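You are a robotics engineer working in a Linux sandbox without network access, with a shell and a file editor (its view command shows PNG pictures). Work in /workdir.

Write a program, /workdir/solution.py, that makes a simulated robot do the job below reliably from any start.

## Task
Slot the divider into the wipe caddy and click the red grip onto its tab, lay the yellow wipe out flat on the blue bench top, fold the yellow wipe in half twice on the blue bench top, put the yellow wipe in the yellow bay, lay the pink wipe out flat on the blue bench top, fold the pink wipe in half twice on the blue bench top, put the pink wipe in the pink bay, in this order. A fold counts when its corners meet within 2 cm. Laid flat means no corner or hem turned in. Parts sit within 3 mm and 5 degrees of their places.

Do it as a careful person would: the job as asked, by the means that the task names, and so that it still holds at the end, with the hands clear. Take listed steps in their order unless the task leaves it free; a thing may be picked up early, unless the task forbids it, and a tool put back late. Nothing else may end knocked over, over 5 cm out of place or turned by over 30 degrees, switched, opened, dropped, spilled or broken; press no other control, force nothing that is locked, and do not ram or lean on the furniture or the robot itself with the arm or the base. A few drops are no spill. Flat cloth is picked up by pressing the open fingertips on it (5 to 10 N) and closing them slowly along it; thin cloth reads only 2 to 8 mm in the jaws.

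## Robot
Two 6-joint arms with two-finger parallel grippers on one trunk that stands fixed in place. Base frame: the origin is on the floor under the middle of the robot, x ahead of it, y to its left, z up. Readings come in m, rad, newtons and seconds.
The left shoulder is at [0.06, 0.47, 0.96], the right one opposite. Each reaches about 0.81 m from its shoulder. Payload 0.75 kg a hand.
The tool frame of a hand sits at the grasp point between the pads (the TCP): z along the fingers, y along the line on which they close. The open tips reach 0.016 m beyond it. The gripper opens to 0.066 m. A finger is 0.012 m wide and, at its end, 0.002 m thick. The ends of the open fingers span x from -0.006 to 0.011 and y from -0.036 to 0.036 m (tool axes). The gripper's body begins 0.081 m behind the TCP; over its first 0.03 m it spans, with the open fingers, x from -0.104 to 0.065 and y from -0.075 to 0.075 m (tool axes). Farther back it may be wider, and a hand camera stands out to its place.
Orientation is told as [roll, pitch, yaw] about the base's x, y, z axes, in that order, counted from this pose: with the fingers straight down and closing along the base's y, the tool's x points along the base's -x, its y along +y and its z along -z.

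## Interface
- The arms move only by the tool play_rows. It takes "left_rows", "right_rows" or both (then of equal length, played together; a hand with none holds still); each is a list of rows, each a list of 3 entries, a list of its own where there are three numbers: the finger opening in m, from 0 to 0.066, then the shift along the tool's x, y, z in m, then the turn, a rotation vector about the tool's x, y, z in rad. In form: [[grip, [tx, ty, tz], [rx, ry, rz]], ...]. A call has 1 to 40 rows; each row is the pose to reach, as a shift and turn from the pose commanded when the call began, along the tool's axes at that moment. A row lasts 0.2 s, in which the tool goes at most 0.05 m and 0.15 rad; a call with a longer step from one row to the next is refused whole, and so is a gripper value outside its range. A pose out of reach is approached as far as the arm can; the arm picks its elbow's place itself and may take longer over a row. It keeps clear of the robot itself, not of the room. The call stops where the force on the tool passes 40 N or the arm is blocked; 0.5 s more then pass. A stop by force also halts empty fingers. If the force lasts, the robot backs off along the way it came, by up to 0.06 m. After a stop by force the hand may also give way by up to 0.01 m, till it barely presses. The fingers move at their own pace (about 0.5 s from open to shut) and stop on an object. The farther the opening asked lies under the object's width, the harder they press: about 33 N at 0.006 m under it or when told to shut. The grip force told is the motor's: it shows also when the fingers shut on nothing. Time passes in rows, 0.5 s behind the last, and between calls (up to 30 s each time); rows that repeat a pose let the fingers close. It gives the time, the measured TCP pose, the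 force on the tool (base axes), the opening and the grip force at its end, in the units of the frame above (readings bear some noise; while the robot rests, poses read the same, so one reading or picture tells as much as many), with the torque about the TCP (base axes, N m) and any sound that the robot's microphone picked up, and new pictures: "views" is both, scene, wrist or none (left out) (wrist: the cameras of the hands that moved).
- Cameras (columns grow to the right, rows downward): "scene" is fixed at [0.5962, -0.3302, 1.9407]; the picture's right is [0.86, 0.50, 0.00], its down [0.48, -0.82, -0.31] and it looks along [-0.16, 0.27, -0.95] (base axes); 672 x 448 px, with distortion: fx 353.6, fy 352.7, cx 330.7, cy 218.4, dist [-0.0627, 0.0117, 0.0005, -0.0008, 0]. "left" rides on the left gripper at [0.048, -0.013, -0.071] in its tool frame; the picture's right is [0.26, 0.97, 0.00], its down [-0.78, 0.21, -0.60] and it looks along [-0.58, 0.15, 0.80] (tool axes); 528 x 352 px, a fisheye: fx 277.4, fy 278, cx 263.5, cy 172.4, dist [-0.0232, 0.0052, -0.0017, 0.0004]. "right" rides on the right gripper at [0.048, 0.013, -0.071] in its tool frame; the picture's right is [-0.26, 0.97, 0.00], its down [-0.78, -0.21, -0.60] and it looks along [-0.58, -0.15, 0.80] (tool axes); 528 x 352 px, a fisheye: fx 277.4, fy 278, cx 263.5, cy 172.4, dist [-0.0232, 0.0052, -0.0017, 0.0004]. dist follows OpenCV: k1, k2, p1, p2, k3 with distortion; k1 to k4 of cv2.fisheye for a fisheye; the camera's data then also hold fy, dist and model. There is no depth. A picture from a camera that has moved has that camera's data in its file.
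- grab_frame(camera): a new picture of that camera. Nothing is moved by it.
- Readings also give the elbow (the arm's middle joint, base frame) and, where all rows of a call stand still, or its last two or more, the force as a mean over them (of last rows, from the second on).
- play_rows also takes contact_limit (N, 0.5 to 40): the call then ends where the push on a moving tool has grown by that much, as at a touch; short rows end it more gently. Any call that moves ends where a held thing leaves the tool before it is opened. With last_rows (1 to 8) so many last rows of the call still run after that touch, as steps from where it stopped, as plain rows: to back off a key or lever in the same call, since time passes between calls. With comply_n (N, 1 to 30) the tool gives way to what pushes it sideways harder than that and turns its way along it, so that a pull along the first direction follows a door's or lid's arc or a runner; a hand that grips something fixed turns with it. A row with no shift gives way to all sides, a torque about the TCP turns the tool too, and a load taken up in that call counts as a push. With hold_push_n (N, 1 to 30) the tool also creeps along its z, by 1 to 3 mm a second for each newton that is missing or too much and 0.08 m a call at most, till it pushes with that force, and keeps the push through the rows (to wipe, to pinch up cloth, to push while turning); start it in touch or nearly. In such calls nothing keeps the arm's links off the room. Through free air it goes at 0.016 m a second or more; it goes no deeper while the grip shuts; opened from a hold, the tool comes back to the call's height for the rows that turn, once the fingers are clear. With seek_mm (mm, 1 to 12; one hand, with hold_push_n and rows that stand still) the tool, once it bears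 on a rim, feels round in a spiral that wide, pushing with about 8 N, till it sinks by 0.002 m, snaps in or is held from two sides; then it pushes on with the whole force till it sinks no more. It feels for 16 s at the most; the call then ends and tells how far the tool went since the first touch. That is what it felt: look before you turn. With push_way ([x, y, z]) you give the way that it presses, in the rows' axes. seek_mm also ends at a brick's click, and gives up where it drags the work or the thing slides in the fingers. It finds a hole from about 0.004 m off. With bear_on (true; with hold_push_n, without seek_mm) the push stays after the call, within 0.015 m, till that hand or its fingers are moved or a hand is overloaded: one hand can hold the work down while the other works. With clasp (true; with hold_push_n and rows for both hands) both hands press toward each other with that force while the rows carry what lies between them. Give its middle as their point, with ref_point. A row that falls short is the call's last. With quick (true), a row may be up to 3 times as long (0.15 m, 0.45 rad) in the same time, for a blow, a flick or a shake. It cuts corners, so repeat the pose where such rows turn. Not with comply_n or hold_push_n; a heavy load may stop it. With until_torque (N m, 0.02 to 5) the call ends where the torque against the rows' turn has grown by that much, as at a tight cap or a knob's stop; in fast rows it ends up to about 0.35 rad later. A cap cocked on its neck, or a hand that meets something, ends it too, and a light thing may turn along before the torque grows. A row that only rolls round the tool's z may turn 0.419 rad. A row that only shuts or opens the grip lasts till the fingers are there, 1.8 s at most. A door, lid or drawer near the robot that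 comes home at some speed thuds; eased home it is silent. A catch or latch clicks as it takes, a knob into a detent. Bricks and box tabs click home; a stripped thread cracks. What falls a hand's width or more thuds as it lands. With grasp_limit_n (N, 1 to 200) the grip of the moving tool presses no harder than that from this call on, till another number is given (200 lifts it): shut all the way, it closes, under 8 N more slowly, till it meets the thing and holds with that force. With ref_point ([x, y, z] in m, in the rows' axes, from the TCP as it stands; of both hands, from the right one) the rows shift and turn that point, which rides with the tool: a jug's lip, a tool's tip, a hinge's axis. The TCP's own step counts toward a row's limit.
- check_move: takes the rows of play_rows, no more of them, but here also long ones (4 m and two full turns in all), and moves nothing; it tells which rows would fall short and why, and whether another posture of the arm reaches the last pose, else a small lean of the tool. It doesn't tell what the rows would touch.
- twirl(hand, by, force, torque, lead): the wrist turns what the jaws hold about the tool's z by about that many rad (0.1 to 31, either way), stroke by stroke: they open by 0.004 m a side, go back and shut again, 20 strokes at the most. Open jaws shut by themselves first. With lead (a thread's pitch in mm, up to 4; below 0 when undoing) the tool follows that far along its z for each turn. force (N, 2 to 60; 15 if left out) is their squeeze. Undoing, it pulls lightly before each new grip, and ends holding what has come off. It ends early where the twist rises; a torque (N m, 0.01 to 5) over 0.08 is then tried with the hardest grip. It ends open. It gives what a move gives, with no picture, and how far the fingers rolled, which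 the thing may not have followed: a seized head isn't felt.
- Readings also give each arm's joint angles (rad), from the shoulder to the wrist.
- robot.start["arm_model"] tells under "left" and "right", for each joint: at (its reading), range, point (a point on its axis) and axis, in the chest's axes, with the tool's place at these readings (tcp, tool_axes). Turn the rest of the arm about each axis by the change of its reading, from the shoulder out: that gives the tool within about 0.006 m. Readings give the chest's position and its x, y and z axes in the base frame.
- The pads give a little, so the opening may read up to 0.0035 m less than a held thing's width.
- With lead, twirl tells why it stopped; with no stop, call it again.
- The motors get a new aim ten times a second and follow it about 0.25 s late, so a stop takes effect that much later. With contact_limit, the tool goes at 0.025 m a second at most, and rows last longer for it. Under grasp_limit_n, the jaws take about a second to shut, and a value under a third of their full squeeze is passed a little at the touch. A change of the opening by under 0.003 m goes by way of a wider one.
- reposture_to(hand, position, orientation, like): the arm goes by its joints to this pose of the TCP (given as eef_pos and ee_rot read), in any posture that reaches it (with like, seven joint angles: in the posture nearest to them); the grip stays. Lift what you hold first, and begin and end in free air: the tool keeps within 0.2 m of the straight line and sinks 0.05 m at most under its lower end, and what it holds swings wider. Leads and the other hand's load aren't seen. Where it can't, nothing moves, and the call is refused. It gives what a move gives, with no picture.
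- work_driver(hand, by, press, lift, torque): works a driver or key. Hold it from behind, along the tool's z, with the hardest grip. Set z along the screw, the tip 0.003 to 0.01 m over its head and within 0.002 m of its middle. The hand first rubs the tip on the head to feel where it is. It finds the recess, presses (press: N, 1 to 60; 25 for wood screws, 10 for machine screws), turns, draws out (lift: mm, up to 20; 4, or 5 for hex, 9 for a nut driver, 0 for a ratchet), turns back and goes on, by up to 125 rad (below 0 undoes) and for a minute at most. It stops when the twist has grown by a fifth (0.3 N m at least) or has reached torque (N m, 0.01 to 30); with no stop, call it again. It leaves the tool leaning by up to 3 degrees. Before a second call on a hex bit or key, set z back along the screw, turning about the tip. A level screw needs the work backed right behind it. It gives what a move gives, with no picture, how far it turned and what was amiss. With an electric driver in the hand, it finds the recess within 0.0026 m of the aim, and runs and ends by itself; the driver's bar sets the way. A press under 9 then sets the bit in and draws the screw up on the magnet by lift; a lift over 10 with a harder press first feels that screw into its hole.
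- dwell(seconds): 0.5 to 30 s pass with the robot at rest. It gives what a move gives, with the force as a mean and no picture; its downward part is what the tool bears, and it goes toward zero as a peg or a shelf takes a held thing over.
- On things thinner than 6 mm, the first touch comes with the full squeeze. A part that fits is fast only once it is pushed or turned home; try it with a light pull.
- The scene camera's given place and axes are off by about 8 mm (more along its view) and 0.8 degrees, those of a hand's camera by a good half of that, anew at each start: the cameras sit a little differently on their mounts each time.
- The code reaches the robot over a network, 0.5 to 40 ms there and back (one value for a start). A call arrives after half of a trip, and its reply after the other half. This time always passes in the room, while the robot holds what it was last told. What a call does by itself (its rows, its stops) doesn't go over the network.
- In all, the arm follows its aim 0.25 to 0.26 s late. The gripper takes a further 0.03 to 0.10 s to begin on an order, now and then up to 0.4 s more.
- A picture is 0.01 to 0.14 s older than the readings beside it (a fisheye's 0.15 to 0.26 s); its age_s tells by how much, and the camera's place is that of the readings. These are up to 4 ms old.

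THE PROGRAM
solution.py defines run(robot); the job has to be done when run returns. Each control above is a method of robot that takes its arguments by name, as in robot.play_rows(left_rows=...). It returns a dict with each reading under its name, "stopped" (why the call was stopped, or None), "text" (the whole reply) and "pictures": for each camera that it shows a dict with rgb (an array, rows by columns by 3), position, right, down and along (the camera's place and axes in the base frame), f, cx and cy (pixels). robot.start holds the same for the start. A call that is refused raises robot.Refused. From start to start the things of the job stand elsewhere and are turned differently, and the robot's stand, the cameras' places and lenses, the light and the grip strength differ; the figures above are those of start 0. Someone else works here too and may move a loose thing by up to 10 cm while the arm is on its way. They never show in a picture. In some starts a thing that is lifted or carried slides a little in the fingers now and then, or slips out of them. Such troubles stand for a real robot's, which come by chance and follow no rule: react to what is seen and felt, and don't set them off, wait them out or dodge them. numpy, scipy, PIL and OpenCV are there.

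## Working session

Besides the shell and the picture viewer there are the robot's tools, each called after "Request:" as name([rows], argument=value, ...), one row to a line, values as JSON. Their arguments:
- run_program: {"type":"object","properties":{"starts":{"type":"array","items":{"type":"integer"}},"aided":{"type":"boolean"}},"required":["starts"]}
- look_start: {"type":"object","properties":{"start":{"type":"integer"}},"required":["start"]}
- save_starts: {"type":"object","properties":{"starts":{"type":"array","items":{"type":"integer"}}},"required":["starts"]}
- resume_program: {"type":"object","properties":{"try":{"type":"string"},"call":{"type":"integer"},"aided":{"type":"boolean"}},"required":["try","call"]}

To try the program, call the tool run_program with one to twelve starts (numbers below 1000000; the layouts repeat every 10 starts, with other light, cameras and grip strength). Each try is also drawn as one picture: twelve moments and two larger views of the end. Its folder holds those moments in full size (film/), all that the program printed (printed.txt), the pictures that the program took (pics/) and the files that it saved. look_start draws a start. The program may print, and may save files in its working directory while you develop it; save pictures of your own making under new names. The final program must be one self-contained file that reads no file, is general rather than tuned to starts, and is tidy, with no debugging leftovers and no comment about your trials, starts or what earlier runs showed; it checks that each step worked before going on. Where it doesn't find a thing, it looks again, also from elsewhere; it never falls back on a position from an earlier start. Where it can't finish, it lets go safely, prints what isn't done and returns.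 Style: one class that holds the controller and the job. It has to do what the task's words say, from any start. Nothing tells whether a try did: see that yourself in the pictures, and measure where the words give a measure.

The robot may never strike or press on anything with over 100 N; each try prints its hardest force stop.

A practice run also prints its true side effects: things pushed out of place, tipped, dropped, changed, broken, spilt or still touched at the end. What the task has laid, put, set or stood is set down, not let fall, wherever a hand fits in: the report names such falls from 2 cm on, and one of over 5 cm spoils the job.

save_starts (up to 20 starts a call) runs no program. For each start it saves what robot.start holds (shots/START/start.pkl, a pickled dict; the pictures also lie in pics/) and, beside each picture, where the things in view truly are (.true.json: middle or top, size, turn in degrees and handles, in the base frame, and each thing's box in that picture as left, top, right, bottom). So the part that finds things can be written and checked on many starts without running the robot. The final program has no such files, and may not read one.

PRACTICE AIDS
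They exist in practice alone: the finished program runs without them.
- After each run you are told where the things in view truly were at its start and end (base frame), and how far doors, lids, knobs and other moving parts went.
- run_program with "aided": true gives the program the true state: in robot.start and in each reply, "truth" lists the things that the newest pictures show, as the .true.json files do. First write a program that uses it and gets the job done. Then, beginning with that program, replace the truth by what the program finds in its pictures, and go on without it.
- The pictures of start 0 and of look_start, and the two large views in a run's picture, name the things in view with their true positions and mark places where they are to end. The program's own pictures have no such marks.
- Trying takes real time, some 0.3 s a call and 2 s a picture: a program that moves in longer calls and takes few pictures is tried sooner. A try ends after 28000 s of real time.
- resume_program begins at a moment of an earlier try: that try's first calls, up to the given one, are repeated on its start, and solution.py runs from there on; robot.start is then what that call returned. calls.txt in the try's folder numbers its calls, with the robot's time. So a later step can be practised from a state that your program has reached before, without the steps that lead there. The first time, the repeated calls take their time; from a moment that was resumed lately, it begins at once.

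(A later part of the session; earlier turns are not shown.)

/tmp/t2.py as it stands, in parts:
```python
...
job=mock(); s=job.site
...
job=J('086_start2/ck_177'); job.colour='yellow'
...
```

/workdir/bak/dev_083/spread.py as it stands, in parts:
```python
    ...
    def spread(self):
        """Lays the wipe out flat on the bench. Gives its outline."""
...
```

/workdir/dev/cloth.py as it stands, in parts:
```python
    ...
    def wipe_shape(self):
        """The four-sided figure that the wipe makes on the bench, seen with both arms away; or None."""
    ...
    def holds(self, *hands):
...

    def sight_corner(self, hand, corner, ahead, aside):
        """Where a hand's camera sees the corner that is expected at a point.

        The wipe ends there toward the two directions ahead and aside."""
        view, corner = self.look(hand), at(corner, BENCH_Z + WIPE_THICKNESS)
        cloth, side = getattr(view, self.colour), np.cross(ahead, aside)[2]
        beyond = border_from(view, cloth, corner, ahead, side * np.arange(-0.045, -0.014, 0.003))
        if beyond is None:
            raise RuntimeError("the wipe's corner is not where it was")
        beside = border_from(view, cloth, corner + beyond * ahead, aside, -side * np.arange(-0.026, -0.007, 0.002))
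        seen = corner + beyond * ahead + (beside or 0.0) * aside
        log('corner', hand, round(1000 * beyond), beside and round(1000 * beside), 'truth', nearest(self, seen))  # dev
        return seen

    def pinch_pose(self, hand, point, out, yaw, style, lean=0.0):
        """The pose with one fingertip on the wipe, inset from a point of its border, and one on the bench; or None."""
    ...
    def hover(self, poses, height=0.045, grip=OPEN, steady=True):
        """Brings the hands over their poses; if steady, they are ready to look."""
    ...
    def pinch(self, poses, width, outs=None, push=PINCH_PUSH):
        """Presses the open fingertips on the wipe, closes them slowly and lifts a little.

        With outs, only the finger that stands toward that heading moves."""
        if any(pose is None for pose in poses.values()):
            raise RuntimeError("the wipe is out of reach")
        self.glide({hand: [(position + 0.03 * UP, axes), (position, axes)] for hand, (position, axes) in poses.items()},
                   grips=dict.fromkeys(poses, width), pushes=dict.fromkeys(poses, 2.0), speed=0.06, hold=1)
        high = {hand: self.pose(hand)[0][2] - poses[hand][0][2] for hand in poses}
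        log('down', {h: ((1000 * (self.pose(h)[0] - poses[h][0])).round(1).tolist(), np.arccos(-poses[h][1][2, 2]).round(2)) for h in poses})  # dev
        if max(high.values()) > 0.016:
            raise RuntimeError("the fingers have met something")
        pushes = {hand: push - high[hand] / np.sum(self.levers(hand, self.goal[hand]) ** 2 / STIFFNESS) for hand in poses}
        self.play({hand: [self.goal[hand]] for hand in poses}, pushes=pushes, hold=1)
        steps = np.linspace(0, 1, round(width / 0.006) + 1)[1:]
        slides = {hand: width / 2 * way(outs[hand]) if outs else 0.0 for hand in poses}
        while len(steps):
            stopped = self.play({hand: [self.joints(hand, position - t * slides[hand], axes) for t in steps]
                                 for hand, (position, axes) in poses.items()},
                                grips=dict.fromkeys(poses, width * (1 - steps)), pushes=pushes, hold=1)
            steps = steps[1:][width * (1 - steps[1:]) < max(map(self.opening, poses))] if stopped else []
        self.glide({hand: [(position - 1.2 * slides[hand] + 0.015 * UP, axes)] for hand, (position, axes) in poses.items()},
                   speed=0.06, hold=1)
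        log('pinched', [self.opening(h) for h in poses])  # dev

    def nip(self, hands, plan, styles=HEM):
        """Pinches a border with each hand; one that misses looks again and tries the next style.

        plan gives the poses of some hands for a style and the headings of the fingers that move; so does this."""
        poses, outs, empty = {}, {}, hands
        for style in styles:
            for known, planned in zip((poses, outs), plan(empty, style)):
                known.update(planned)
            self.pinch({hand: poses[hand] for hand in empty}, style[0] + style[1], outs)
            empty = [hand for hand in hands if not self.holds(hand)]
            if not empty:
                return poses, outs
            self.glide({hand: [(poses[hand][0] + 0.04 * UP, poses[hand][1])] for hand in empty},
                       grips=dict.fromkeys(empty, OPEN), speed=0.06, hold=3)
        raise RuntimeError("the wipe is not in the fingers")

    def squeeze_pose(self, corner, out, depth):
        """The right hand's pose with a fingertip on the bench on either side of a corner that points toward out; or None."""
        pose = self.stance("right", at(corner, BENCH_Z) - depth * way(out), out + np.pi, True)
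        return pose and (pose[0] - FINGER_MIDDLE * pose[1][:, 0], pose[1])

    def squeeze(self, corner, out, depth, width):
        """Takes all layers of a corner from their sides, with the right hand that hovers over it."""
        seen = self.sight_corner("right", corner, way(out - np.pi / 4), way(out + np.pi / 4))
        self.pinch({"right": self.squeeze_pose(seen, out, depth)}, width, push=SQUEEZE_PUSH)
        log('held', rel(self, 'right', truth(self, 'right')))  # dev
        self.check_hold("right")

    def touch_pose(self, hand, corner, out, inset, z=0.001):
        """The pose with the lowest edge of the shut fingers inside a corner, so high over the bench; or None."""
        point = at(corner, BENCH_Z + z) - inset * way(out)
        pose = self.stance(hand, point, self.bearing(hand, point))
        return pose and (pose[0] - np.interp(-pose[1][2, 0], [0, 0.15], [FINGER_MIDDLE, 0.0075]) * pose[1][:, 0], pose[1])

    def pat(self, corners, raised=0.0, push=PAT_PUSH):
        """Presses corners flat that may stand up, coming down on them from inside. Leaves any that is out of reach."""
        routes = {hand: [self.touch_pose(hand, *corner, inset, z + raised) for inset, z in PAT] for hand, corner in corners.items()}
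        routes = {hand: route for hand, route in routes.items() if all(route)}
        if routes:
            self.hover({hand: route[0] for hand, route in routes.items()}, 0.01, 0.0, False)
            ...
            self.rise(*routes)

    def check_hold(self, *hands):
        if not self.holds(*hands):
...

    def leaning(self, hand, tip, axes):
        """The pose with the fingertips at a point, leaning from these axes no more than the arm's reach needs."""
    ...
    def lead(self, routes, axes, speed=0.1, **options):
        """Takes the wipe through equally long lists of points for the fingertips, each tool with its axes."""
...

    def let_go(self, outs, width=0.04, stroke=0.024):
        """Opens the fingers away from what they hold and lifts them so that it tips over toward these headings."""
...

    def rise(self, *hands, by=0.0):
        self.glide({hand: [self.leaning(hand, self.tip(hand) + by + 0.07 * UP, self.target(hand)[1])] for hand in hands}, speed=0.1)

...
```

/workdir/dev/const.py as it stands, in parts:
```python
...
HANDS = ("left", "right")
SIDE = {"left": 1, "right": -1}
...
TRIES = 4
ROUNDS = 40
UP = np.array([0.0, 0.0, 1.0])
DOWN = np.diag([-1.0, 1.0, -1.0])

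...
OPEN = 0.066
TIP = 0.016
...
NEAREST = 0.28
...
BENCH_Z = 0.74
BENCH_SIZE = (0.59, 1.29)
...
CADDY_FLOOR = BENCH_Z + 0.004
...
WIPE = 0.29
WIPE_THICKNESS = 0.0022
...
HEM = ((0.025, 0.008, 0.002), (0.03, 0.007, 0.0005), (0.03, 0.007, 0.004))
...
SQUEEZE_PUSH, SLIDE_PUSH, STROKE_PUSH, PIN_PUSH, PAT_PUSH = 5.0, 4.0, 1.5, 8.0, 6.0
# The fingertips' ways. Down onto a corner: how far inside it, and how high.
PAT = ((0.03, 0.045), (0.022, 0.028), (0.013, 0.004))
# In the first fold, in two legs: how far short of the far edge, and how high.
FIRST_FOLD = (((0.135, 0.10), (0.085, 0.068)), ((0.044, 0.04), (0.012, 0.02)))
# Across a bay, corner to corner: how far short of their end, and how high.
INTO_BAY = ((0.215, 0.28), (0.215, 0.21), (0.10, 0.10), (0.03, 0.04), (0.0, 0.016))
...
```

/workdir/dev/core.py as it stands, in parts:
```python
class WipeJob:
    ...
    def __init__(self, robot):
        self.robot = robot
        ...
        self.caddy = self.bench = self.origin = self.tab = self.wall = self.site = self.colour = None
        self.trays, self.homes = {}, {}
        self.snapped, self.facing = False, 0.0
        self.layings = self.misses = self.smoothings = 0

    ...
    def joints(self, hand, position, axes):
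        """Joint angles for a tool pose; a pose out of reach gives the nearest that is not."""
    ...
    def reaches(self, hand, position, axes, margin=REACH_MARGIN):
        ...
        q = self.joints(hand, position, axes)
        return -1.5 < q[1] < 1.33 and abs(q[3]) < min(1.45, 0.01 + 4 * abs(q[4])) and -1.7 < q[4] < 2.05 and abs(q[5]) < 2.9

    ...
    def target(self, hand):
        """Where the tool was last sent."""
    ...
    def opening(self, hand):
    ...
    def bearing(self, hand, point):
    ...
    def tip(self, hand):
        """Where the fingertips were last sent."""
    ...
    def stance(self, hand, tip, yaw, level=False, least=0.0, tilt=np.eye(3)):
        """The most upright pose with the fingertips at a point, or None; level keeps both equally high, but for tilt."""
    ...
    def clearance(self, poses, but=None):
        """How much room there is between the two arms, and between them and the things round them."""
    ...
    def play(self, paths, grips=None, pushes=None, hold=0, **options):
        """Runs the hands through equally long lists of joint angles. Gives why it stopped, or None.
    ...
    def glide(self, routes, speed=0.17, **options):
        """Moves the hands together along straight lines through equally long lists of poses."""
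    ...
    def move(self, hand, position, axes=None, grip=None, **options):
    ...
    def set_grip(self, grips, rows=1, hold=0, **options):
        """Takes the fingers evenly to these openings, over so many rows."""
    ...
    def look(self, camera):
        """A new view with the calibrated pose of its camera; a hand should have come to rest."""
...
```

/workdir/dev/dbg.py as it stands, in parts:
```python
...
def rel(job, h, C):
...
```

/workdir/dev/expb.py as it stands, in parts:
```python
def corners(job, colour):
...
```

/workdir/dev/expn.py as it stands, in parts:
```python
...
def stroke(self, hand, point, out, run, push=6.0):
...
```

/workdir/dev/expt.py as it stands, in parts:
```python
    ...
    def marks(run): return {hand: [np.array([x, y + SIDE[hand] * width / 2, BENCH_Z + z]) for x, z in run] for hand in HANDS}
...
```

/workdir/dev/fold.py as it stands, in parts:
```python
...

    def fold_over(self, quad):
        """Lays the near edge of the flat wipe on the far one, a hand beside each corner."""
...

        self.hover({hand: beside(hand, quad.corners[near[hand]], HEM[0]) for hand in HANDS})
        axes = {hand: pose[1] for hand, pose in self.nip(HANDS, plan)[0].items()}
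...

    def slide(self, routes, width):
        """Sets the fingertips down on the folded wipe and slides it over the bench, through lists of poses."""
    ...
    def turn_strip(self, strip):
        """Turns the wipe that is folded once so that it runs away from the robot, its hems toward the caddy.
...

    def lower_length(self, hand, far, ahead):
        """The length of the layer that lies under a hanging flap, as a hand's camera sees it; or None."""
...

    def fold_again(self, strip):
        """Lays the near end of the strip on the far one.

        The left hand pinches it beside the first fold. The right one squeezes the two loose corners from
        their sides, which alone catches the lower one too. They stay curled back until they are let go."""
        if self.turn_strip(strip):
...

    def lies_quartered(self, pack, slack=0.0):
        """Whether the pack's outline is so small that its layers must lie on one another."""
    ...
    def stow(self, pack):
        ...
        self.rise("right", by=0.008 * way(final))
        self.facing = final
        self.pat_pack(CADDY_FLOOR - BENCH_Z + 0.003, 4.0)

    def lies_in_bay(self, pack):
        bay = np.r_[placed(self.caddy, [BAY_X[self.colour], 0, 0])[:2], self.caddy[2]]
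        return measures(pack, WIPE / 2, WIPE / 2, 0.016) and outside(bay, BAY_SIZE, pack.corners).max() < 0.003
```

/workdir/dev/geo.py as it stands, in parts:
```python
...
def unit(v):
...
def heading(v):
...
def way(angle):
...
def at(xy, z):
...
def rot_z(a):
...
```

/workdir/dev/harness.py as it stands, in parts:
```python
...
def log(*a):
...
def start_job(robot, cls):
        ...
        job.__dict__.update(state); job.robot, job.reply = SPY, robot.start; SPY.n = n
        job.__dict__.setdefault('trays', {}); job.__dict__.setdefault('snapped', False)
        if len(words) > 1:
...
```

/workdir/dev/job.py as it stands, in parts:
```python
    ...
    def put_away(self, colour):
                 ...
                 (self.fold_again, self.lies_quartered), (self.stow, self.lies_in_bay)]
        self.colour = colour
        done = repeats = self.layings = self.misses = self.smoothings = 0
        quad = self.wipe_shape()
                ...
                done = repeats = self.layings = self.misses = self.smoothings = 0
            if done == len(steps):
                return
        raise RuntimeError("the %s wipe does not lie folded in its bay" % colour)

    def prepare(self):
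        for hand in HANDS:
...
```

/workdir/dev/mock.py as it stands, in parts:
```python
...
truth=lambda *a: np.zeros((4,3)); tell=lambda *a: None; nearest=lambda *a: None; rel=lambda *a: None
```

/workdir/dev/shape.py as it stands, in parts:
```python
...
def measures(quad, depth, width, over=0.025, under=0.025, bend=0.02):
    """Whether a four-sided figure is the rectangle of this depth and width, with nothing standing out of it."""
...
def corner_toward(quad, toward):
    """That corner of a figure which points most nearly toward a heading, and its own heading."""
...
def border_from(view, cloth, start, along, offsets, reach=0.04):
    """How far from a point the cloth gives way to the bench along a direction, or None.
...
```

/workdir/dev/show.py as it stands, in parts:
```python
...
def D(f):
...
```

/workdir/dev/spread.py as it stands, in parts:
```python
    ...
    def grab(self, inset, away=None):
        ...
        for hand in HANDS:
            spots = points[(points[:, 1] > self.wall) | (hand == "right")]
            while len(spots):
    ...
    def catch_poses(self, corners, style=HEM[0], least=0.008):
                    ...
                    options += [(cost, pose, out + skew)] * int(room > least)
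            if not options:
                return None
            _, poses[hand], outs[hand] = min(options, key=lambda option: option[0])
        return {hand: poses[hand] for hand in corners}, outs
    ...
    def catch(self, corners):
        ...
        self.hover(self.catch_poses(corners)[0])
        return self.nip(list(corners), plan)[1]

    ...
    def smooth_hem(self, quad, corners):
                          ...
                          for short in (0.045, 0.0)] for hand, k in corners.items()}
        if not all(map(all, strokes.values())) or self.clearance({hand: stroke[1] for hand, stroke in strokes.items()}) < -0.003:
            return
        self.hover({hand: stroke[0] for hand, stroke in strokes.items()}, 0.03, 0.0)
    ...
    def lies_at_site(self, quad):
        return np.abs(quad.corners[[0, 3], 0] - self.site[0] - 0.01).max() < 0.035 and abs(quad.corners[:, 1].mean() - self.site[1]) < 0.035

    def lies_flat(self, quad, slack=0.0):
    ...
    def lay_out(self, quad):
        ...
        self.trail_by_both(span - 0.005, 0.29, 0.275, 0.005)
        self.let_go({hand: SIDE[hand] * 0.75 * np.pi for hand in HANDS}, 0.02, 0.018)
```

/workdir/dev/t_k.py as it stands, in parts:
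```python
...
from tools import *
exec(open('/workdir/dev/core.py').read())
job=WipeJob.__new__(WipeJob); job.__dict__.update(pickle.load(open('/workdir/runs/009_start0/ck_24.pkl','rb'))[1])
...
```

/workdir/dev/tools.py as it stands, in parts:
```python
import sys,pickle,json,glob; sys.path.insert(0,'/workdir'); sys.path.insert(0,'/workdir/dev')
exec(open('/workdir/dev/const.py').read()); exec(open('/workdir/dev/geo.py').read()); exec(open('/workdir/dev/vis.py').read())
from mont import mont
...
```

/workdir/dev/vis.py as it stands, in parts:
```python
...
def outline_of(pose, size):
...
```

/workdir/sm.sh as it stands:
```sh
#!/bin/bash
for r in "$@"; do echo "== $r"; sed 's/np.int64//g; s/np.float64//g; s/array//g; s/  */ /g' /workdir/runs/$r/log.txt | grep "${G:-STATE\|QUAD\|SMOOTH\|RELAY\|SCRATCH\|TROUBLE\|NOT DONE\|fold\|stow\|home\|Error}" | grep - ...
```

View /workdir/v/m.png

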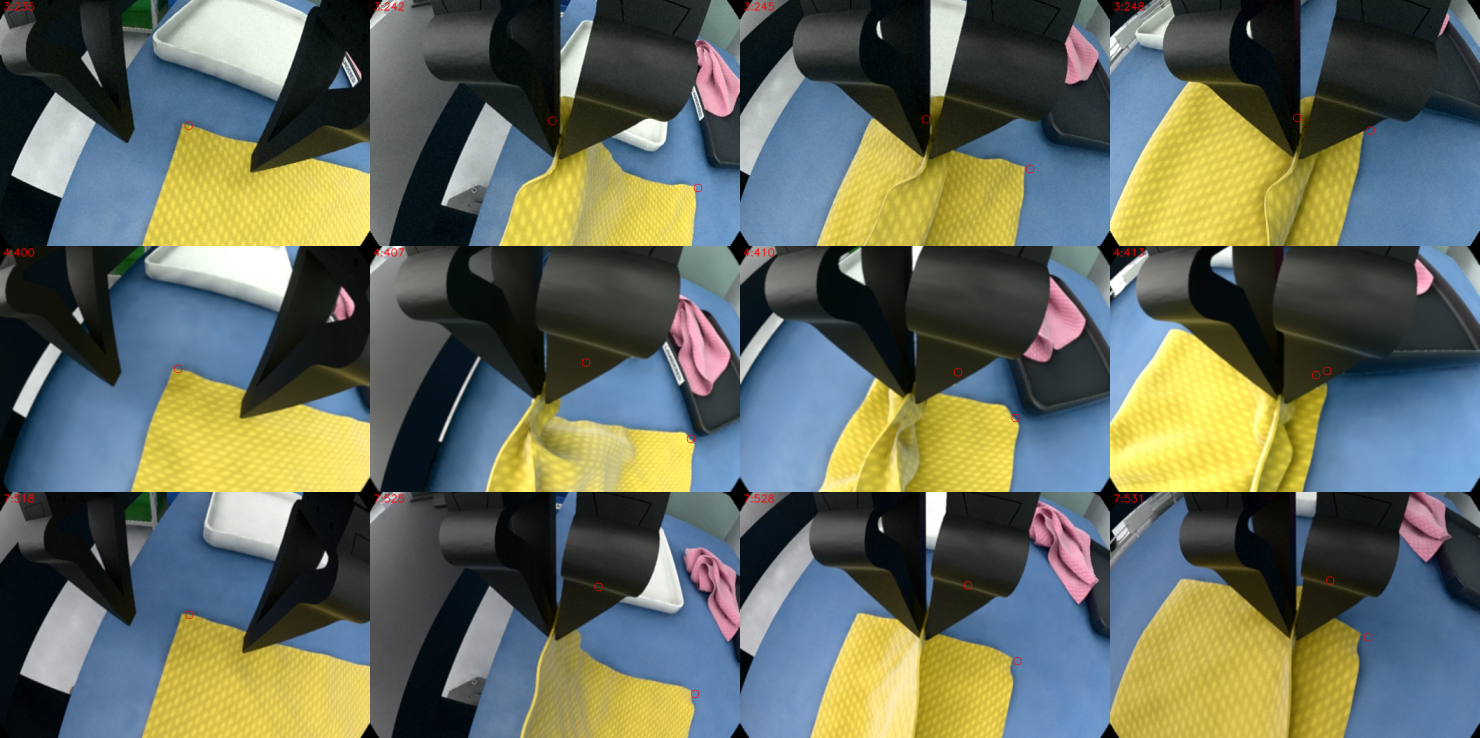

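```bash
cd /workdir; cat dev/off.py; cat > /tmp/l1.py <<'EOF'
exec(open('/workdir/dev/off.py').read())
import glob
for run,ns,zero in (('104_start5',(272,273,275,276),(12,19)),('104_start7',(248,249,251,252),(14,18)),('104_start7',(528,529,531,532),(17,26)),('104_start4',(410,411,413,414),(45,15)),('104_start3',(245,246,248,249),(45,16))):
    out=[]
    for n in ns:
        f=glob.glob('/workdir/runs/%s/dbg/%03d_*.pkl'%(run,n))[0]; hand=f.split('_')[-1][:-4]
        v=D(f); p,R=v.d['pose'][hand]; tip=p+TIP*R[:,2]
        ahead=np.cross(unit((v.d['pose']['left'][0]-v.d['pose']['right'][0])*[1,1,0]),UP)
        offs=np.arange(-0.03,0.03,0.002); base=at(tip,BENCH_Z)-SIDE[hand]*0.02*np.cross(UP,ahead)
        s=0.085 if tip[2]>BENCH_Z+0.05 else 0.025
        a=border_from(v,v.yellow,base+s*ahead+0.003*UP,ahead,offs,0.04)
        b=border_from(v,v.yellow,base+(s-0.16)*ahead+0.01*UP,-ahead,offs,0.05)
        out.append((hand[0],None if a is None else round(1000*(s+a)),None if a is None or b is None else round(1000*(0.16+a+b))))
    print(run,zero,out)
for run,ns in (('109_start1',(151,152,155,156,158,159)),('108_start1',(151,152,155,156,158,159))):
    out=[]
    for n in ns:
        f=glob.glob('/workdir/runs/%s/dbg/%03d_*.pkl'%(run,n))[0]; hand=f.split('_')[-1][:-4]
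        v=D(f); p,R=v.d['pose'][hand]; tip=p+TIP*R[:,2]
        ahead=np.cross(unit((v.d['pose']['left'][0]-v.d['pose']['right'][0])*[1,1,0]),UP)
        offs=np.arange(-0.03,0.03,0.002); base=at(tip,BENCH_Z)-SIDE[hand]*0.02*np.cross(UP,ahead)
        s=np.interp(tip[2]-BENCH_Z,[0.022,0.042,0.072],[0.04,0.068,0.103])
        a=border_from(v,v.yellow,base+s*ahead+0.003*UP,ahead,offs,0.04)
        b=border_from(v,v.yellow,base+(s-0.16)*ahead+0.01*UP,-ahead,offs,0.05)
        out.append((hand[0],None if a is None else round(1000*(s+a)),None if a is None or b is None else round(1000*(0.16+a+b))))
    print(run,out)
EOF
python3 /tmp/l1.py
```

```text
import sys; sys.path.insert(0,'/workdir/dev')
from show import *
exec(open('/workdir/solution.py').read())
def log(*a): print(*a)
def J(ck):
    job=WipeJob.__new__(WipeJob); job.__dict__.update(pickle.load(open('/workdir/runs/'+ck+'.pkl','rb'))[1]); return job
104_start5 (12, 19) [('l', 82, 159), ('r', 86, 155), ('l', 16, 144), ('r', 25, None)]
104_start7 (14, 18) [('l', 89, 159), ('r', 85, 154), ('l', 24, 139), ('r', 17, 146)]
104_start7 (17, 26) [('l', 83, 156), ('r', 90, 157), ('l', 43, 152), ('r', 45, 156)]
104_start4 (45, 15) [('l', 87, 139), ('r', 89, 146), ('l', 21, None), ('r', 23, 135)]
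104_start3 (45, 16) [('l', 89, 152), ('r', 83, 155), ('l', 35, 137), ('r', 21, 137)]
109_start1 [('l', 101, 162), ('r', 103, 167), ('l', 69, 151), ('r', 70, 155), ('r', 47, 150), ('l', 46, 145)]
108_start1 [('l', 110, 159), ('r', 112, 161), ('l', 72, 143), ('r', 74, 147), ('r', 45, 140), ('l', 44, 136)]
```

```bash
cd /workdir; grep -n "site" dev/trays.py dev/parts.py | cut -c1-200; for r in 104_start5 104_start7 104_start4 104_start3; do echo == $r; sed 's/np.int64//g; s/np.float64//g; s/array//g; s/  */ /g; s/, /,/g' runs/$r/log.txt | grep "QUAD\|SMOOTH\|RELAY\|SCRATCH\|TROUBLE\|STOP" | sed 's/^\[\([0-9]*\) \([0-9]*\)s [0-9]*r\]/\1 \2/; s/QUAD //; s/\x27//g; s/,bends.*//' | cut -c1-135 | head -24; done
```

```text
dev/trays.py:7:        return np.minimum(np.minimum(self.site[0] + WIPE + margin - points[..., 0], points[..., 1] - self.wall),
dev/trays.py:8:                          self.site[1] + WIPE / 2 + margin - points[..., 1]).max(-1)
dev/trays.py:87:        self.site = np.array([near, self.wall + WIPE / 2 + 0.06, BENCH_Z])
== 104_start5
80 144 ([[370,324],[478,294],[371,550],[337,416]],sides,[112,277,139,97],gaps,[9,6,41,12]
80 144 SCRATCH
144 264 ([[299,-77],[575,-74],[577,219],[286,198]],sides,[276,292,292,275],gaps,[5,4,6,10]
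144 264 SMOOTH
156 285 ([[266,-88],[550,-68],[550,214],[266,201]],sides,[285,283,285,288],gaps,[8,2,4,4]
160 294 TROUBLE the wipes corner is not where it was
167 309 ([[266,-88],[550,-68],[551,214],[266,201]],sides,[284,283,285,288],gaps,[8,2,4,5]
171 317 TROUBLE the wipes corner is not where it was
178 333 ([[266,-88],[550,-68],[550,214],[266,201]],sides,[285,282,285,288],gaps,[8,2,4,5]
182 340 TROUBLE the wipes corner is not where it was
189 356 ([[266,-88],[550,-68],[550,214],[266,201]],sides,[284,283,285,288],gaps,[8,2,4,5]
193 364 TROUBLE the wipes corner is not where it was
200 379 ([[266,-88],[550,-68],[550,214],[266,201]],sides,[285,283,285,288],gaps,[8,2,4,5]
204 387 TROUBLE the wipes corner is not where it was
211 402 ([[266,-88],[550,-68],[551,214],[266,201]],sides,[284,283,285,288],gaps,[8,2,4,5]
211 402 SMOOTH
223 424 ([[248,-80],[539,-66],[543,218],[252,211]],sides,[291,284,290,290],gaps,[2,3,5,7]
239 446 RELAY
246 465 ([[286,-90],[578,-92],[573,193],[286,201]],sides,[292,285,287,291],gaps,[12,3,0,5]
246 465 SMOOTH
258 486 ([[276,-83],[566,-87],[565,201],[276,209]],sides,[290,288,290,292],gaps,[11,3,1,3]
285 528 ([[354,-102],[496,-102],[491,195],[346,189]],sides,[142,297,145,291],gaps,[3,5,4,5]
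295 553 ([[305,-81],[595,-69],[590,75],[298,62]],sides,[291,144,292,143],gaps,[4,3,5,3]
302 567 STOP stopped in row 5 (right hand): the held thing left the tool; the commanded pose is now the measured one
== 104_start7
93 164 None
93 164 SCRATCH
155 289 ([[289,-79],[568,-105],[569,196],[280,178]],sides,[280,301,290,257],gaps,[3,14,5,15]
171 310 RELAY
178 329 ([[285,-92],[578,-84],[568,204],[280,203]],sides,[293,288,288,295],gaps,[8,6,11,5]
178 329 SMOOTH
200 364 ([[285,-87],[573,-74],[555,217],[264,206]],sides,[288,291,292,293],gaps,[4,2,16,6]
215 385 RELAY
222 404 ([[286,-96],[576,-81],[569,211],[276,196]],sides,[291,291,293,292],gaps,[9,4,6,17]
222 404 SMOOTH
234 425 ([[275,-91],[567,-71],[555,219],[264,202]],sides,[292,290,292,293],gaps,[6,5,6,12]
261 466 ([[352,-68],[496,-71],[504,227],[360,230]],sides,[144,298,144,298],gaps,[9,4,7,2]
271 492 ([[305,-80],[594,-65],[583,81],[290,64]],sides,[290,146,294,145],gaps,[4,5,3,6]
313 539 ([[405,-94],[575,-76],[561,68],[396,55]],sides,[170,145,165,150],gaps,[7,16,18,3]
314 539 ([[405,-94],[575,-76],[561,69],[396,55]],sides,[170,145,165,149],gaps,[7,16,18,3]
314 539 SCRATCH
392 717 None
392 717 SCRATCH
480 887 ([[278,-70],[528,-98],[567,186],[278,180]],sides,[251,286,289,249],gaps,[3,10,6,5]
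495 908 RELAY
502 927 ([[281,-91],[571,-99],[576,190],[288,202]],sides,[290,289,287,293],gaps,[11,3,7,8]
502 927 SMOOTH
514 949 ([[273,-92],[564,-99],[564,188],[276,202]],sides,[291,288,288,294],gaps,[9,4,6,4]
541 989 ([[376,-113],[526,-104],[513,193],[355,183]],sides,[150,298,159,297],gaps,[8,4,17,8]
== 104_start4
87 166 None
87 166 SCRATCH
153 290 None
153 290 SCRATCH
226 427 STOP stopped in row 14 (right hand): the held thing left the tool; the commanded pose is now the measured one
226 427 TROUBLE the move was stopped
234 448 None
234 448 SCRATCH
284 561 STOP stopped in row 1 (right hand): the held thing left the tool; the commanded pose is now the measured one
284 561 TROUBLE the move was stopped
292 582 None
292 582 SCRATCH
353 708 ([[284,-117],[540,-163],[584,130],[293,135]],sides,[260,297,291,251],gaps,[6,15,18,7]
367 729 RELAY
374 747 ([[281,-137],[566,-158],[577,129],[290,148]],sides,[285,288,287,285],gaps,[16,10,6,7]
374 747 SMOOTH
396 781 ([[277,-113],[561,-124],[566,167],[276,171]],sides,[285,290,290,284],gaps,[13,7,11,4]
423 821 ([[352,-103],[491,-107],[511,188],[365,179]],sides,[139,296,146,281],gaps,[3,3,15,2]
433 847 ([[308,-99],[602,-79],[574,63],[296,40]],sides,[295,145,279,140],gaps,[4,16,1,2]
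463 898 ([[404,-114],[551,-106],[529,43],[388,30]],sides,[147,150,141,145],gaps,[4,14,1,4]
469 912 ([[406,-115],[552,-106],[529,43],[388,28]],sides,[147,151,142,145],gaps,[5,11,2,5]
477 932 ([[352,-176],[484,-102],[424,26],[294,-39]],sides,[151,142,145,149],gaps,[12,1,5,4]
494 977 None
495 977 None
== 104_start3
86 152 None
86 152 SCRATCH
163 333 ([[257,-17],[489,-84],[575,154],[283,190]],sides,[242,253,294,208],gaps,[8,3,13,22]
178 353 RELAY
185 372 ([[279,-73],[571,-65],[548,187],[277,213]],sides,[291,253,272,286],gaps,[6,2,28,12]
202 395 RELAY
209 414 ([[286,-96],[575,-93],[582,187],[296,195]],sides,[288,280,286,292],gaps,[3,9,3,2]
209 414 SMOOTH
231 448 ([[284,-93],[564,-89],[574,193],[285,195]],sides,[280,283,289,288],gaps,[2,6,3,2]
258 487 ([[339,-66],[483,-79],[516,207],[375,226]],sides,[144,288,142,294],gaps,[4,3,3,4]
268 513 ([[306,-83],[591,-60],[583,82],[293,62]],sides,[286,142,291,145],gaps,[2,2,7,5]
314 569 ([[390,-80],[527,-71],[510,69],[393,68]],sides,[137,141,117,148],gaps,[5,7,4,6]
315 569 ([[390,-80],[528,-71],[510,68],[393,68]],sides,[138,140,117,148],gaps,[5,7,3,7]
315 569 SCRATCH
411 778 ([[290,-63],[546,-99],[578,193],[279,191]],sides,[259,294,300,254],gaps,[5,9,10,21]
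427 800 RELAY
434 818 ([[289,-99],[581,-93],[571,197],[283,191]],sides,[292,290,288,289],gaps,[4,4,20,3]
434 818 SMOOTH
456 853 ([[286,-92],[574,-78],[559,211],[267,198]],sides,[288,289,292,290],gaps,[2,2,20,6]
473 878 TROUBLE the wipe is not in the fingers
481 901 None
481 901 SCRATCH
566 1061 ([[267,-80],[544,-106],[572,183],[287,198]],sides,[278,290,286,279],gaps,[5,4,23,7]
```

```bash
cd /workdir; for r in 104_start5 104_start7; do sed 's/np.int64//g; s/np.float64//g; s/array//g; s/  */ /g; s/, /,/g' runs/$r/log.txt | grep "stroke" | head -6 | cut -c1-170; done; sed -n 80,90p dev/trays.py; grep -h "patted\|slid" runs/104_start5/log.txt | cut -c1-150 | head -5
```

```text
[148 273s 817r] stroke left {'left': [14.9,17.8,1.4],'right': [22.3,-21.6,0.7]}
[149 275s 826r] stroke right {'left': [-0.4,-2.9,0.3],'right': [10.6,-7.3,1.0]}
[153 278s 841r] stroked {'left': ([-0.9,-1.1,0.1],(3,[-13,26,11])),'right': ([-2.7,4.8,0.9],(0,[-42,-5,1]))}
[215 412s 1001r] stroke left {'left': [12.1,15.2,1.5],'right': [17.3,-17.4,0.0]}
[216 414s 1009r] stroke right {'left': [-0.6,-2.5,0.3],'right': [8.5,-7.5,0.4]}
[220 417s 1021r] stroked {'left': ([-0.7,-2.0,0.1],(3,[-10,26,11])),'right': ([-1.8,4.5,1.0],(0,[-24,5,1]))}
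[182 338s 965r] stroke left {'left': [9.3,9.5,1.4],'right': [11.7,-13.1,1.5]}
[183 340s 973r] stroke right {'left': [-0.0,-2.7,0.2],'right': [8.0,-5.6,1.6]}
[187 343s 985r] stroked {'left': ([-0.7,-0.7,0.2],(0,[-14,21,13])),'right': ([-1.6,5.2,1.7],(3,[-15,-1,1]))}
[192 352s 1000r] stroke left {'left': [-1.6,1.9,-0.7],'right': [0.8,0.2,1.9]}
[193 354s 1008r] stroke right {'left': [-5.2,-14.3,-0.3],'right': [1.9,1.7,1.8]}
[197 357s 1020r] stroked {'left': ([-6.9,-11.8,-0.4],(1,[-9,16,2])),'right': ([-6.8,12.5,1.5],(2,[-3,-5,0]))}
        log('trays', self.trays, {k: (v['centre'], v['yaw']) for k, v in SPY.truth.items() if 'tray' in k})  # dev

    def make_room(self):
        """Chooses the place for the wipe, beside the caddy, and slides aside any tray that stands in it."""
        self.see_trays()
        self.wall = outline_of(self.caddy, CADDY_SIZE)[:, 1].max()
        near = max(outline_of(self.bench, BENCH_SIZE)[:, 0].min() + 0.025, 0.28)
        self.site = np.array([near, self.wall + WIPE / 2 + 0.06, BENCH_Z])
        for shade in list(self.trays) * 3:
            pose = self.trays[shade]
            if self.intrusion(pose, 0.03) > 0:
[282 521s 1283r] patted {'left': [-1.8, -0.9, -1.5], 'right': [-5.1, 1.5, -1.4]}
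[292 546s 1334r] slid {'left': array([6.5, 5.2, 2.5]), 'right': array([ 6.5, -3.6,  1.5])}
[329 600s 1508r] patted {'right': [-0.3, 4.6, 1.6]}
[337 620s 1553r] slid {'right': array([ 6.8, -4.8, -2.3])}
[360 676s 1698r] patted {'right': [-0.3, 1.2, -1.1]}
```

```bash
cd /workdir; sed 's/np.int64//g; s/np.float64//g; s/array//g; s/  */ /g; s/, /,/g' runs/104_start5/log.txt | grep -v "CHECKPOINT\|fit_caddy\|CHECK\|STEP" | awk -F'[][ ]' '$2>=362' | sed 's/^\[\([0-9]*\) \([0-9]*\)s [0-9]*r\]/\1 \2/' | cut -c1-150 | grep -v "^[0-9]* [0-9]* down\|pinched" | head -40;  sed 's/np.int64//g; s/np.float64//g; s/array//g; s/  */ /g; s/, /,/g' runs/104_start5/log.txt | awk -F'[][ ]' '$2>=447 && $2<=464' | grep down | cut -c1-200
```

```text
363 681 STATE yellow [[478,-335,19],[471,-316,14],[479,-318,6],[479,-316,5]] open 0.27 top 24 sides [24,21,11,2] xy 20 3d 24
363 681 QUAD ([[338,-336],[475,-328],[486,-172],[332,-183]],'sides',[137,156,155,153],'gaps',[3,2,25,5],'bends',[1,18,2,1])
364 681 STATE pink [[639,484,2],[581,417,1],[596,285,2],[723,435,3]] open 0.25 top 62 sides [97,89,133,197] xy 204 3d 204
364 681 QUAD None
364 681 edges []
364 681 SCRATCH
365 681 grab left [570. 474. 742.] 0.0 0.0 (1,[11,-57,1])
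376 712 length 0.182 [[43,29,-16],[-40,-28,-131],[71,-67,-190],[54,45,-78]]
382 728 grab left [322. -50. 742.] 0.0 0.0 (2,[-9,-16,1])
393 761 length 0.344 [[-1,60,-372],[5,-46,-235],[5,-3,24],[4,2,-254]]
399 775 catch right scene->wrist [-0. -1.] out -1.38 truth (0,[-10,10,1])
415 793 span 0.384 reached 0.3715 [0.0022,0.0026] yaws [0.0,-0.0] [[-7,-185,-4],[-46,21,-162],[3,188,22],[-84,10,-128]]
417 796 lay from 0.38 [[-3,-177,-9],[-18,5,-183],[-7,181,20],[-57,1,-166]]
425 816 catch left scene->wrist [5. 1.] out 0.44 truth (1,[-1,2,12])
437 832 span 0.282 reached 0.2666 [0.002,0.0031] yaws [-2.36,2.36] [[-1,-135,-4],[-4,140,20],[29,151,-267],[0,-122,-261]]
439 835 lay from 0.35 [[2,-133,-5],[-13,140,13],[19,155,-266],[8,-124,-257]]
444 851 STATE pink [[282,-89,17],[285,200,1],[576,192,6],[510,-50,1]] open 0.95 top 17 sides [232,289,291,251] xy 407 3d 407
444 851 QUAD ([[268,-94],[551,-94],[573,187],[284,196]],'sides',[283,282,289,290],'gaps',[13,31,2,4],'bends',[15,17,2,3])
444 851 edges [(1.6,(0.015)),(3.1,(0.026))]
448 860 catch right scene->wrist [-0. 10.] out 2.35 truth (1,[1,2,1])
449 860 catch left scene->wrist [6. 3.] out 0.69 truth (2,[-1,2,6])
450 862 TEXT ["right hand out of reach,approached as far as the arm can: row 3 (row 3: the arm would meet the robot's body; short by 0.005 m and 0.017
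450 862 TROUBLE the fingers have met something
457 878 STATE pink [[282,-89,17],[285,200,1],[576,192,6],[510,-50,1]] open 0.95 top 17 sides [232,289,291,251] xy 407 3d 407
457 878 QUAD ([[268,-94],[551,-94],[573,187],[284,196]],'sides',[283,282,289,290],'gaps',[13,31,2,4],'bends',[15,18,2,3])
457 878 edges [(1.6,(0.015)),(3.1,(0.027))]
461 888 catch right scene->wrist [-1. 8.] out 2.32 truth (1,[0,0,1])
462 888 catch left scene->wrist [4. 3.] out 0.68 truth (2,[1,2,6])
463 889 TEXT ["right hand out of reach,approached as far as the arm can: row 2 (row 2: the arm would meet the robot's body; short by 0.004 m and 0.017
463 889 TROUBLE the fingers have met something
470 905 STATE pink [[282,-89,17],[285,200,1],[576,192,6],[510,-50,1]] open 0.95 top 17 sides [232,289,291,251] xy 407 3d 407
470 905 QUAD ([[268,-94],[551,-94],[573,187],[284,196]],'sides',[283,282,289,290],'gaps',[13,32,2,4],'bends',[15,17,2,3])
470 905 SCRATCH
471 905 grab left [558. 172. 742.] 0.0 0.0 (2,[18,20,6])
482 942 length 0.346 [[-11,4,-349],[29,3,-235],[22,-2,20],[-30,-8,-232]]
488 957 catch right scene->wrist [ 4. -4.] out -1.82 truth (0,[-2,4,17])
504 975 span 0.386 reached 0.3749 [0.0026,0.0018] yaws [0.0,0.0] [[-13,-189,16],[-6,20,-175],[16,203,16],[-91,3,-90]]
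506 978 lay from 0.38 [[-21,-185,0],[15,19,-196],[6,196,17],[-64,6,-147]]
514 998 catch left scene->wrist [5. 3.] out 0.02 truth (1,[1,2,5])
525 1013 span 0.270 reached 0.2589 [0.0022,0.0018] yaws [-2.36,2.36] [[2,-137,13],[-1,132,0],[-4,158,-276],[-20,-127,-255]]
[450 862s 2501r] down {'right': ([0.0,-3.3,20.6],(0.76)),'left': ([-2.1,1.5,13.9],(0.06))}
[463 889s 2542r] down {'right': ([-0.2,-5.3,24.7],(0.8)),'left': ([-2.3,1.9,21.8],(0.06))}
```

```bash
cd /workdir; cp -r dev bak/dev_109; python3 - <<'EOF'
import re
def sub(p, a, b, n=1):
    s=open(p).read(); assert s.count(a)>=1, (p,a); open(p,'w').write(s.replace(a,b) if n==0 else s.replace(a,b,n))
def cut(p, a, b, new=''):
    s=open(p).read(); i=s.index(a); j=s.index(b,i); open(p,'w').write(s[:i]+new+s[j:])
# constants
cut('dev/const.py','SPINE = ','SQUEEZE_PUSH','''DOUBLE_HEM = ((0.044, -0.002, 0.0), (0.052, -0.005, 0.0), (0.055, -0.008, 0.0))
# The folds: the pinches, the least opening with all layers in them, how far beside its corner each hand
# takes hold and how it leans, by how much less than planned it bites, and the layers that result.
FIRST_FOLD = SimpleNamespace(styles=HEM, least={"left": 0.001, "right": 0.001}, asides={"left": 0.03, "right": 0.03},
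                             leans={"left": 0.1, "right": 0.1}, spare=0.009, layers=2)
SECOND_FOLD = SimpleNamespace(styles=DOUBLE_HEM, least={"left": 0.001, "right": 0.0028}, asides={"left": 0.028, "right": 0.02},
                              leans={"left": 0.48, "right": 0.32}, spare=0.0, layers=4)
''')
cut('dev/const.py','# In the first fold, in two legs','# Across a bay','''# Over a hem that has been laid down: how far short of the edge and beside the corner, and how high over the layers.
SWEEP = ((0.085, 0.025, 0.05), (0.085, 0.025, 0.011), (0.04, 0.018, 0.005), (0.014, 0.013, 0.003))
''')
sub('dev/const.py','ROUNDS = 40\n','ROUNDS = 40\nPATIENCE = 4500\n')
# core
sub('dev/core.py','        return -1.5 < q[1] < 1.33 and abs(q[3])','        return SIDE[hand] * q[0] > -1.3 and -1.5 < q[1] < 1.33 \\\n            and abs(q[3])')
sub('dev/core.py','        self.trays, self.homes = {}, {}\n','        self.trays, self.homes, self.obstacles = {}, {}, []\n')
# cloth
cut('dev/cloth.py','    def nip(self','    def squeeze_pose','''    def nip(self, hands, plan, styles=HEM, least=None):
        """Pinches a border with each hand; one that holds less than its least looks again and tries the next style.

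        plan gives the poses of some hands for a style, and the headings of the fingers that move.
        This gives the headings, and how far inside the border each hand has taken hold."""
        outs, insets, empty = {}, {}, hands
        for style in styles:
            poses, headings = plan(empty, style)
            self.pinch(poses, style[0] + style[1], headings)
            outs.update(headings)
            insets.update(dict.fromkeys(empty, style[0]))
            empty = [hand for hand in empty if not self.holds(hand) or least and self.opening(hand) < least[hand]]
            if not empty:
                return outs, insets
            self.set_grip(dict.fromkeys(empty, 0.03), rows=2)
            self.glide({hand: [(poses[hand][0] + 0.04 * UP, poses[hand][1])] for hand in empty},
                       grips=dict.fromkeys(empty, OPEN), speed=0.06, hold=3)
        raise RuntimeError("the wipe is not in the fingers")

''')
sub('dev/cloth.py','''        if max(high.values()) > 0.016:
            raise''','''        if max(high.values()) > 0.016:
            self.obstacles.append(poses[max(high, key=high.get)][0])
            raise''')
sub('dev/cloth.py','''        pose = self.stance(hand, point, self.bearing(hand, point))
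''','''        pose = self.stance(hand, point, self.bearing(hand, point) * np.interp(point[0], [0.35, 0.45], [0.2, 1.0]))
''')
cut('dev/cloth.py','    def pat(self','    def check_hold')
sub('dev/cloth.py','''    def sight_corner(self''','''    def is_barred(self, points):
        """Whether the fingers have met something near these points before."""
        return sum((np.linalg.norm((points - spot)[..., :2], axis=-1) < 0.03 for spot in self.obstacles), 0 * points[..., 0]) > 0

    def sight_corner(self''')
sub('dev/cloth.py','''    def sight_corner(self, hand, corner, ahead, aside):
        """Where a hand's camera sees the corner that is expected at a point.

        The wipe ends there toward the two directions ahead and aside."""
        view, corner = self.look(hand), at(corner, BENCH_Z + WIPE_THICKNESS)
''','''    def sight_corner(self, view, corner, ahead, aside):
        """Where a view shows the corner that is expected at a point.

        The wipe ends there toward the two directions ahead and aside."""
        corner = at(corner, BENCH_Z + WIPE_THICKNESS)
''')
sub('dev/cloth.py',"log('corner', hand, ","log('corner', ")
sub('dev/cloth.py','self.sight_corner("right", corner','self.sight_corner(self.look("right"), corner')
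# spread
sub('dev/spread.py','return self.nip(list(corners), plan)[1]','return self.nip(list(corners), plan)[0]')
sub('dev/spread.py','spots = points[(points[:, 1] > self.wall) | (hand == "right")]','spots = points[((points[:, 1] > self.wall) | (hand == "right")) & ~self.is_barred(points)]')
sub('dev/spread.py','            if not options:\n                return None\n            _, poses[hand]','            if not options or self.is_barred(corner):\n                return None\n            _, poses[hand]')
sub('dev/spread.py','''        if not all(map(all, strokes.values())) or self.clearance({hand: stroke[1] for hand, stroke in strokes.items()}) < -0.003:
            return''','''        if not all(map(all, strokes.values())) or self.clearance({hand: stroke[1] for hand, stroke in strokes.items()}) < -0.003:
            return''')
sub('dev/spread.py','''        return np.abs(quad.corners[[0, 3], 0] - self.site[0] - 0.01).max() < 0.035 and abs(quad.corners[:, 1].mean() - self.site[1]) < 0.035
''','''        """Whether the near hem is within both hands' reach, with some bench before it."""
        near, edge = quad.corners[[0, 3], 0], outline_of(self.bench, BENCH_SIZE)[:, 0].min()
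        return np.abs(near - self.site[0] - 0.01).max() < 0.035 and near.min() > edge + 0.008 \\
            and abs(quad.corners[:, 1].mean() - self.site[1]) < 0.035
''')
sub('dev/trays.py','[:, 0].min() + 0.025, 0.28)','[:, 0].min() + 0.028, NEAREST)')
# fold
cut('dev/fold.py','    def fold_over(self','    def slide(self','''    def take_hem(self, quad, kind):
        """Pinches the near edge of the wipe beside both corners. Gives how far inside it each hand holds it."""
        near, across = {"right": 0, "left": 3}, unit(quad.corners[3] - quad.corners[0])
        back = heading(across) + np.pi / 2

        def beside(hand, corner, style):
            return self.pinch_pose(hand, corner - SIDE[hand] * kind.asides[hand] * across, back, back - SIDE[hand] * np.pi / 2,
                                   style, kind.leans[hand])

        def plan(hands, style):
            return {hand: beside(hand, self.sight_corner(self.look(hand), quad.corners[near[hand]], way(back), SIDE[hand] * across),
                                 style) for hand in hands}, dict.fromkeys(hands, back)

        self.hover({hand: beside(hand, quad.corners[near[hand]], kind.styles[0]) for hand in HANDS})
        return self.nip(HANDS, plan, kind.styles, kind.least)[1]

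    def lower_length(self, view, far, ahead):
        """The length of the layer that lies under a flap, from a point of its far edge to the fold; or None."""
        back = border_from(view, getattr(view, self.colour), at(far - 0.15 * ahead, BENCH_Z + 0.01), -ahead,
                           np.arange(-0.03, 0.03, 0.002), 0.03)
        return back and 0.15 + back

    def fold(self, quad, kind):
        """Lays the near edge of the wipe on the far one, which the hands' cameras keep in sight, and sweeps it flat."""
        def spot(hand, short, z, aside=None):
            along = unit(goals["left"] - goals["right"])
            aside = kind.asides[hand] - 0.0015 if aside is None else aside
            return at(goals[hand], BENCH_Z + z) - SIDE[hand] * aside * along - short * np.cross(along, UP)

        def lay(marks):
            spin = rot_z(heading(goals["left"] - goals["right"]) - heading(across))
            self.lead({hand: [spot(hand, *mark) for mark in marks[hand]] for hand in HANDS},
                      {hand: spin @ axes[hand] for hand in HANDS}, speed=0.08, hold=2)

        def follow():
            views = {hand: self.look(hand) for hand in HANDS}
            for hand in HANDS:
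                with suppress(RuntimeError):
                    goals[hand] = self.sight_corner(views[hand], goals[hand], ahead, SIDE[hand] * across)
            log('at', rel(self, 'right', truth(self)), rel(self, 'left', truth(self)), self.opening('right'), self.opening('left'))  # dev
            return views

        across = unit(quad.corners[3] - quad.corners[0])
        ahead = np.cross(across, UP)
        bites = {hand: inset - kind.spare for hand, inset in self.take_hem(quad, kind).items()}
        axes = {hand: self.target(hand)[1] for hand in HANDS}
        flap, retreat = WIPE / 2 - kind.styles[0][0], min(min(self.tip(hand)[0] for hand in HANDS) - NEAREST, 0.035)
        tops = {hand: at(self.tip(hand), BENCH_Z + flap + 0.012) - retreat * ahead for hand in HANDS}
        self.lead({hand: [tops[hand]] for hand in HANDS}, axes, hold=2)
        goals = {hand: tops[hand] + (WIPE / 2 + 0.5 * flap) * ahead + SIDE[hand] * kind.asides[hand] * across for hand in HANDS}
        follow()
        lay(dict.fromkeys(HANDS, [(WIPE / 2 - 0.05 * flap, 0.96 * flap), (WIPE / 2 - 0.45 * flap, 0.72 * flap)]))
        follow()
        lay({hand: [(bites[hand] + 0.02, 0.046)] for hand in HANDS})
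        # The longer the lower layer still is, the farther the flap has to be drawn.
        for hand, view in follow().items():
            length = self.lower_length(view, spot(hand, 0.0, 0.0, 0.05), ahead)
            log('lower', hand, length)  # dev
            bites[hand] -= 0.0 if length is None else np.clip(length - 0.141 - 0.0025 * kind.layers, -0.02, 0.01)
        lay({hand: [(bites[hand], 0.022)] for hand in HANDS})
        follow()
        self.open_toward(dict.fromkeys(HANDS, heading(ahead)), 0.03)
        level = kind.layers * WIPE_THICKNESS
        routes = {hand: [self.leaning(hand, tip, axes[hand]) for tip in [self.tip(hand) + 0.038 * UP]
                         + [spot(hand, short, level + z, aside) for short, aside, z in SWEEP]] for hand in HANDS}
        self.glide({hand: route[:2] for hand, route in routes.items()}, speed=0.1)
        self.glide({hand: route[2:3] for hand, route in routes.items()}, grips=dict.fromkeys(HANDS, 0.0), speed=0.08, hold=1)
        self.glide({hand: route[3:] for hand, route in routes.items()}, speed=0.05, hold=1)
        self.glide({hand: [(route[-1][0] - 0.005 * UP, route[-1][1])] for hand, route in routes.items()},
                   pushes=dict.fromkeys(HANDS, SLIDE_PUSH), hold=2)
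        self.rise(*HANDS)
        self.facing = heading(ahead) - np.pi / 4

    def fold_over(self, quad):
        self.fold(quad, FIRST_FOLD)

''')
cut('dev/fold.py','    def lower_length(self, hand','    def lies_quartered','''    def fold_again(self, strip):
        if not self.turn_strip(strip):
            self.fold(strip, SECOND_FOLD)

''')
sub('dev/fold.py','''        self.facing = final
        self.pat_pack(CADDY_FLOOR - BENCH_Z + 0.003, 4.0)
''','''        self.facing = final
        self.pat_pack()

    def pat_pack(self):
        """Presses down the open corner of the pack in its bay, coming down on it from inside."""
        pack = self.wipe_shape()
        if measures(pack, WIPE / 2, WIPE / 2):
            route = [self.touch_pose("right", *corner_toward(pack, self.facing), inset, z) for inset, z in PAT]
            if all(route):
                self.hover({"right": route[0]}, 0.01, 0.0, False)
                self.glide({"right": route[:-1]}, speed=0.06)
                self.glide({"right": route[-1:]}, speed=0.05, pushes={"right": SLIDE_PUSH}, hold=1)
                self.rise("right")
''')
sub('dev/const.py','PAT = ((0.03, 0.045), (0.022, 0.028), (0.013, 0.004))','PAT = ((0.03, 0.052), (0.022, 0.035), (0.013, 0.011))')
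cut('dev/cloth.py','    def let_go(self','    def rise(self','''    def open_toward(self, outs, width):
        """Opens the fingers so that only the one moves which stands toward each hand's heading."""
        steps = np.linspace(0, 1, 4)[1:]
        self.play({hand: [self.joints(hand, *self.leaning(hand, self.tip(hand) + t * width / 2 * way(out), self.target(hand)[1]))
                          for t in steps] for hand, out in outs.items()}, grips=dict.fromkeys(outs, 0.003 + width * steps), hold=1)

    def let_go(self, outs):
        """Opens the fingers away from what they hold and lifts them so that it tips over toward these headings."""
        self.open_toward(outs, 0.02)
        self.glide({hand: [self.leaning(hand, self.tip(hand) + ahead * way(out) + up * UP, self.target(hand)[1])
                           for ahead, up in ((0.004, 0.008), (0.018, 0.012), (0.018, 0.09))] for hand, out in outs.items()}, speed=0.06)

''')
sub('dev/spread.py','for hand in HANDS}, 0.02, 0.018)','for hand in HANDS})')
# job
sub('dev/job.py','        self.colour = colour\n','        self.colour, self.obstacles = colour, []\n')
sub('dev/job.py',"            if done == len(steps):\n                return\n","            if done == len(steps):\n                return\n            if self.reply[\"time\"] > PATIENCE:\n                break\n")
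sub('dev/harness.py',"job.__dict__.setdefault('trays', {});","job.__dict__.setdefault('obstacles', []); job.__dict__.setdefault('trays', {});")
EOF
grep -n "self.pat(\|SPINE\|let_go(" dev/{core,parts,trays,cloth,spread,fold,job}.py; cat > cmd.txt <<'EOF'
job.layings = job.smoothings = job.misses = 0
q = job.wipe_shape()
SECOND_FOLD.styles = ((0.044, 0.004, 0.0),) + DOUBLE_HEM[1:]
job.fold(q, SECOND_FOLD)
q = job.wipe_shape(); log(job.lies_quartered(q))
EOF
./b.sh; python3 /tmp/t2.py 2>&1 | tail -8
```

```text
dev/cloth.py:144:    def let_go(self, outs):
dev/spread.py:284:        self.let_go({hand: SIDE[hand] * 0.75 * np.pi for hand in HANDS})
  File "/tmp/t2.py", line 6, in <module>
    job.lay_out(q); T('relay'); job.park()
    ~~~~~~~~~~~^^^
  File "<string>", line 1780, in lay_out
  File "<string>", line 1729, in take_edge
  File "<string>", line 1549, in catch_poses
  File "<string>", line 1358, in is_barred
AttributeError: 'WipeJob' object has no attribute 'obstacles'
```

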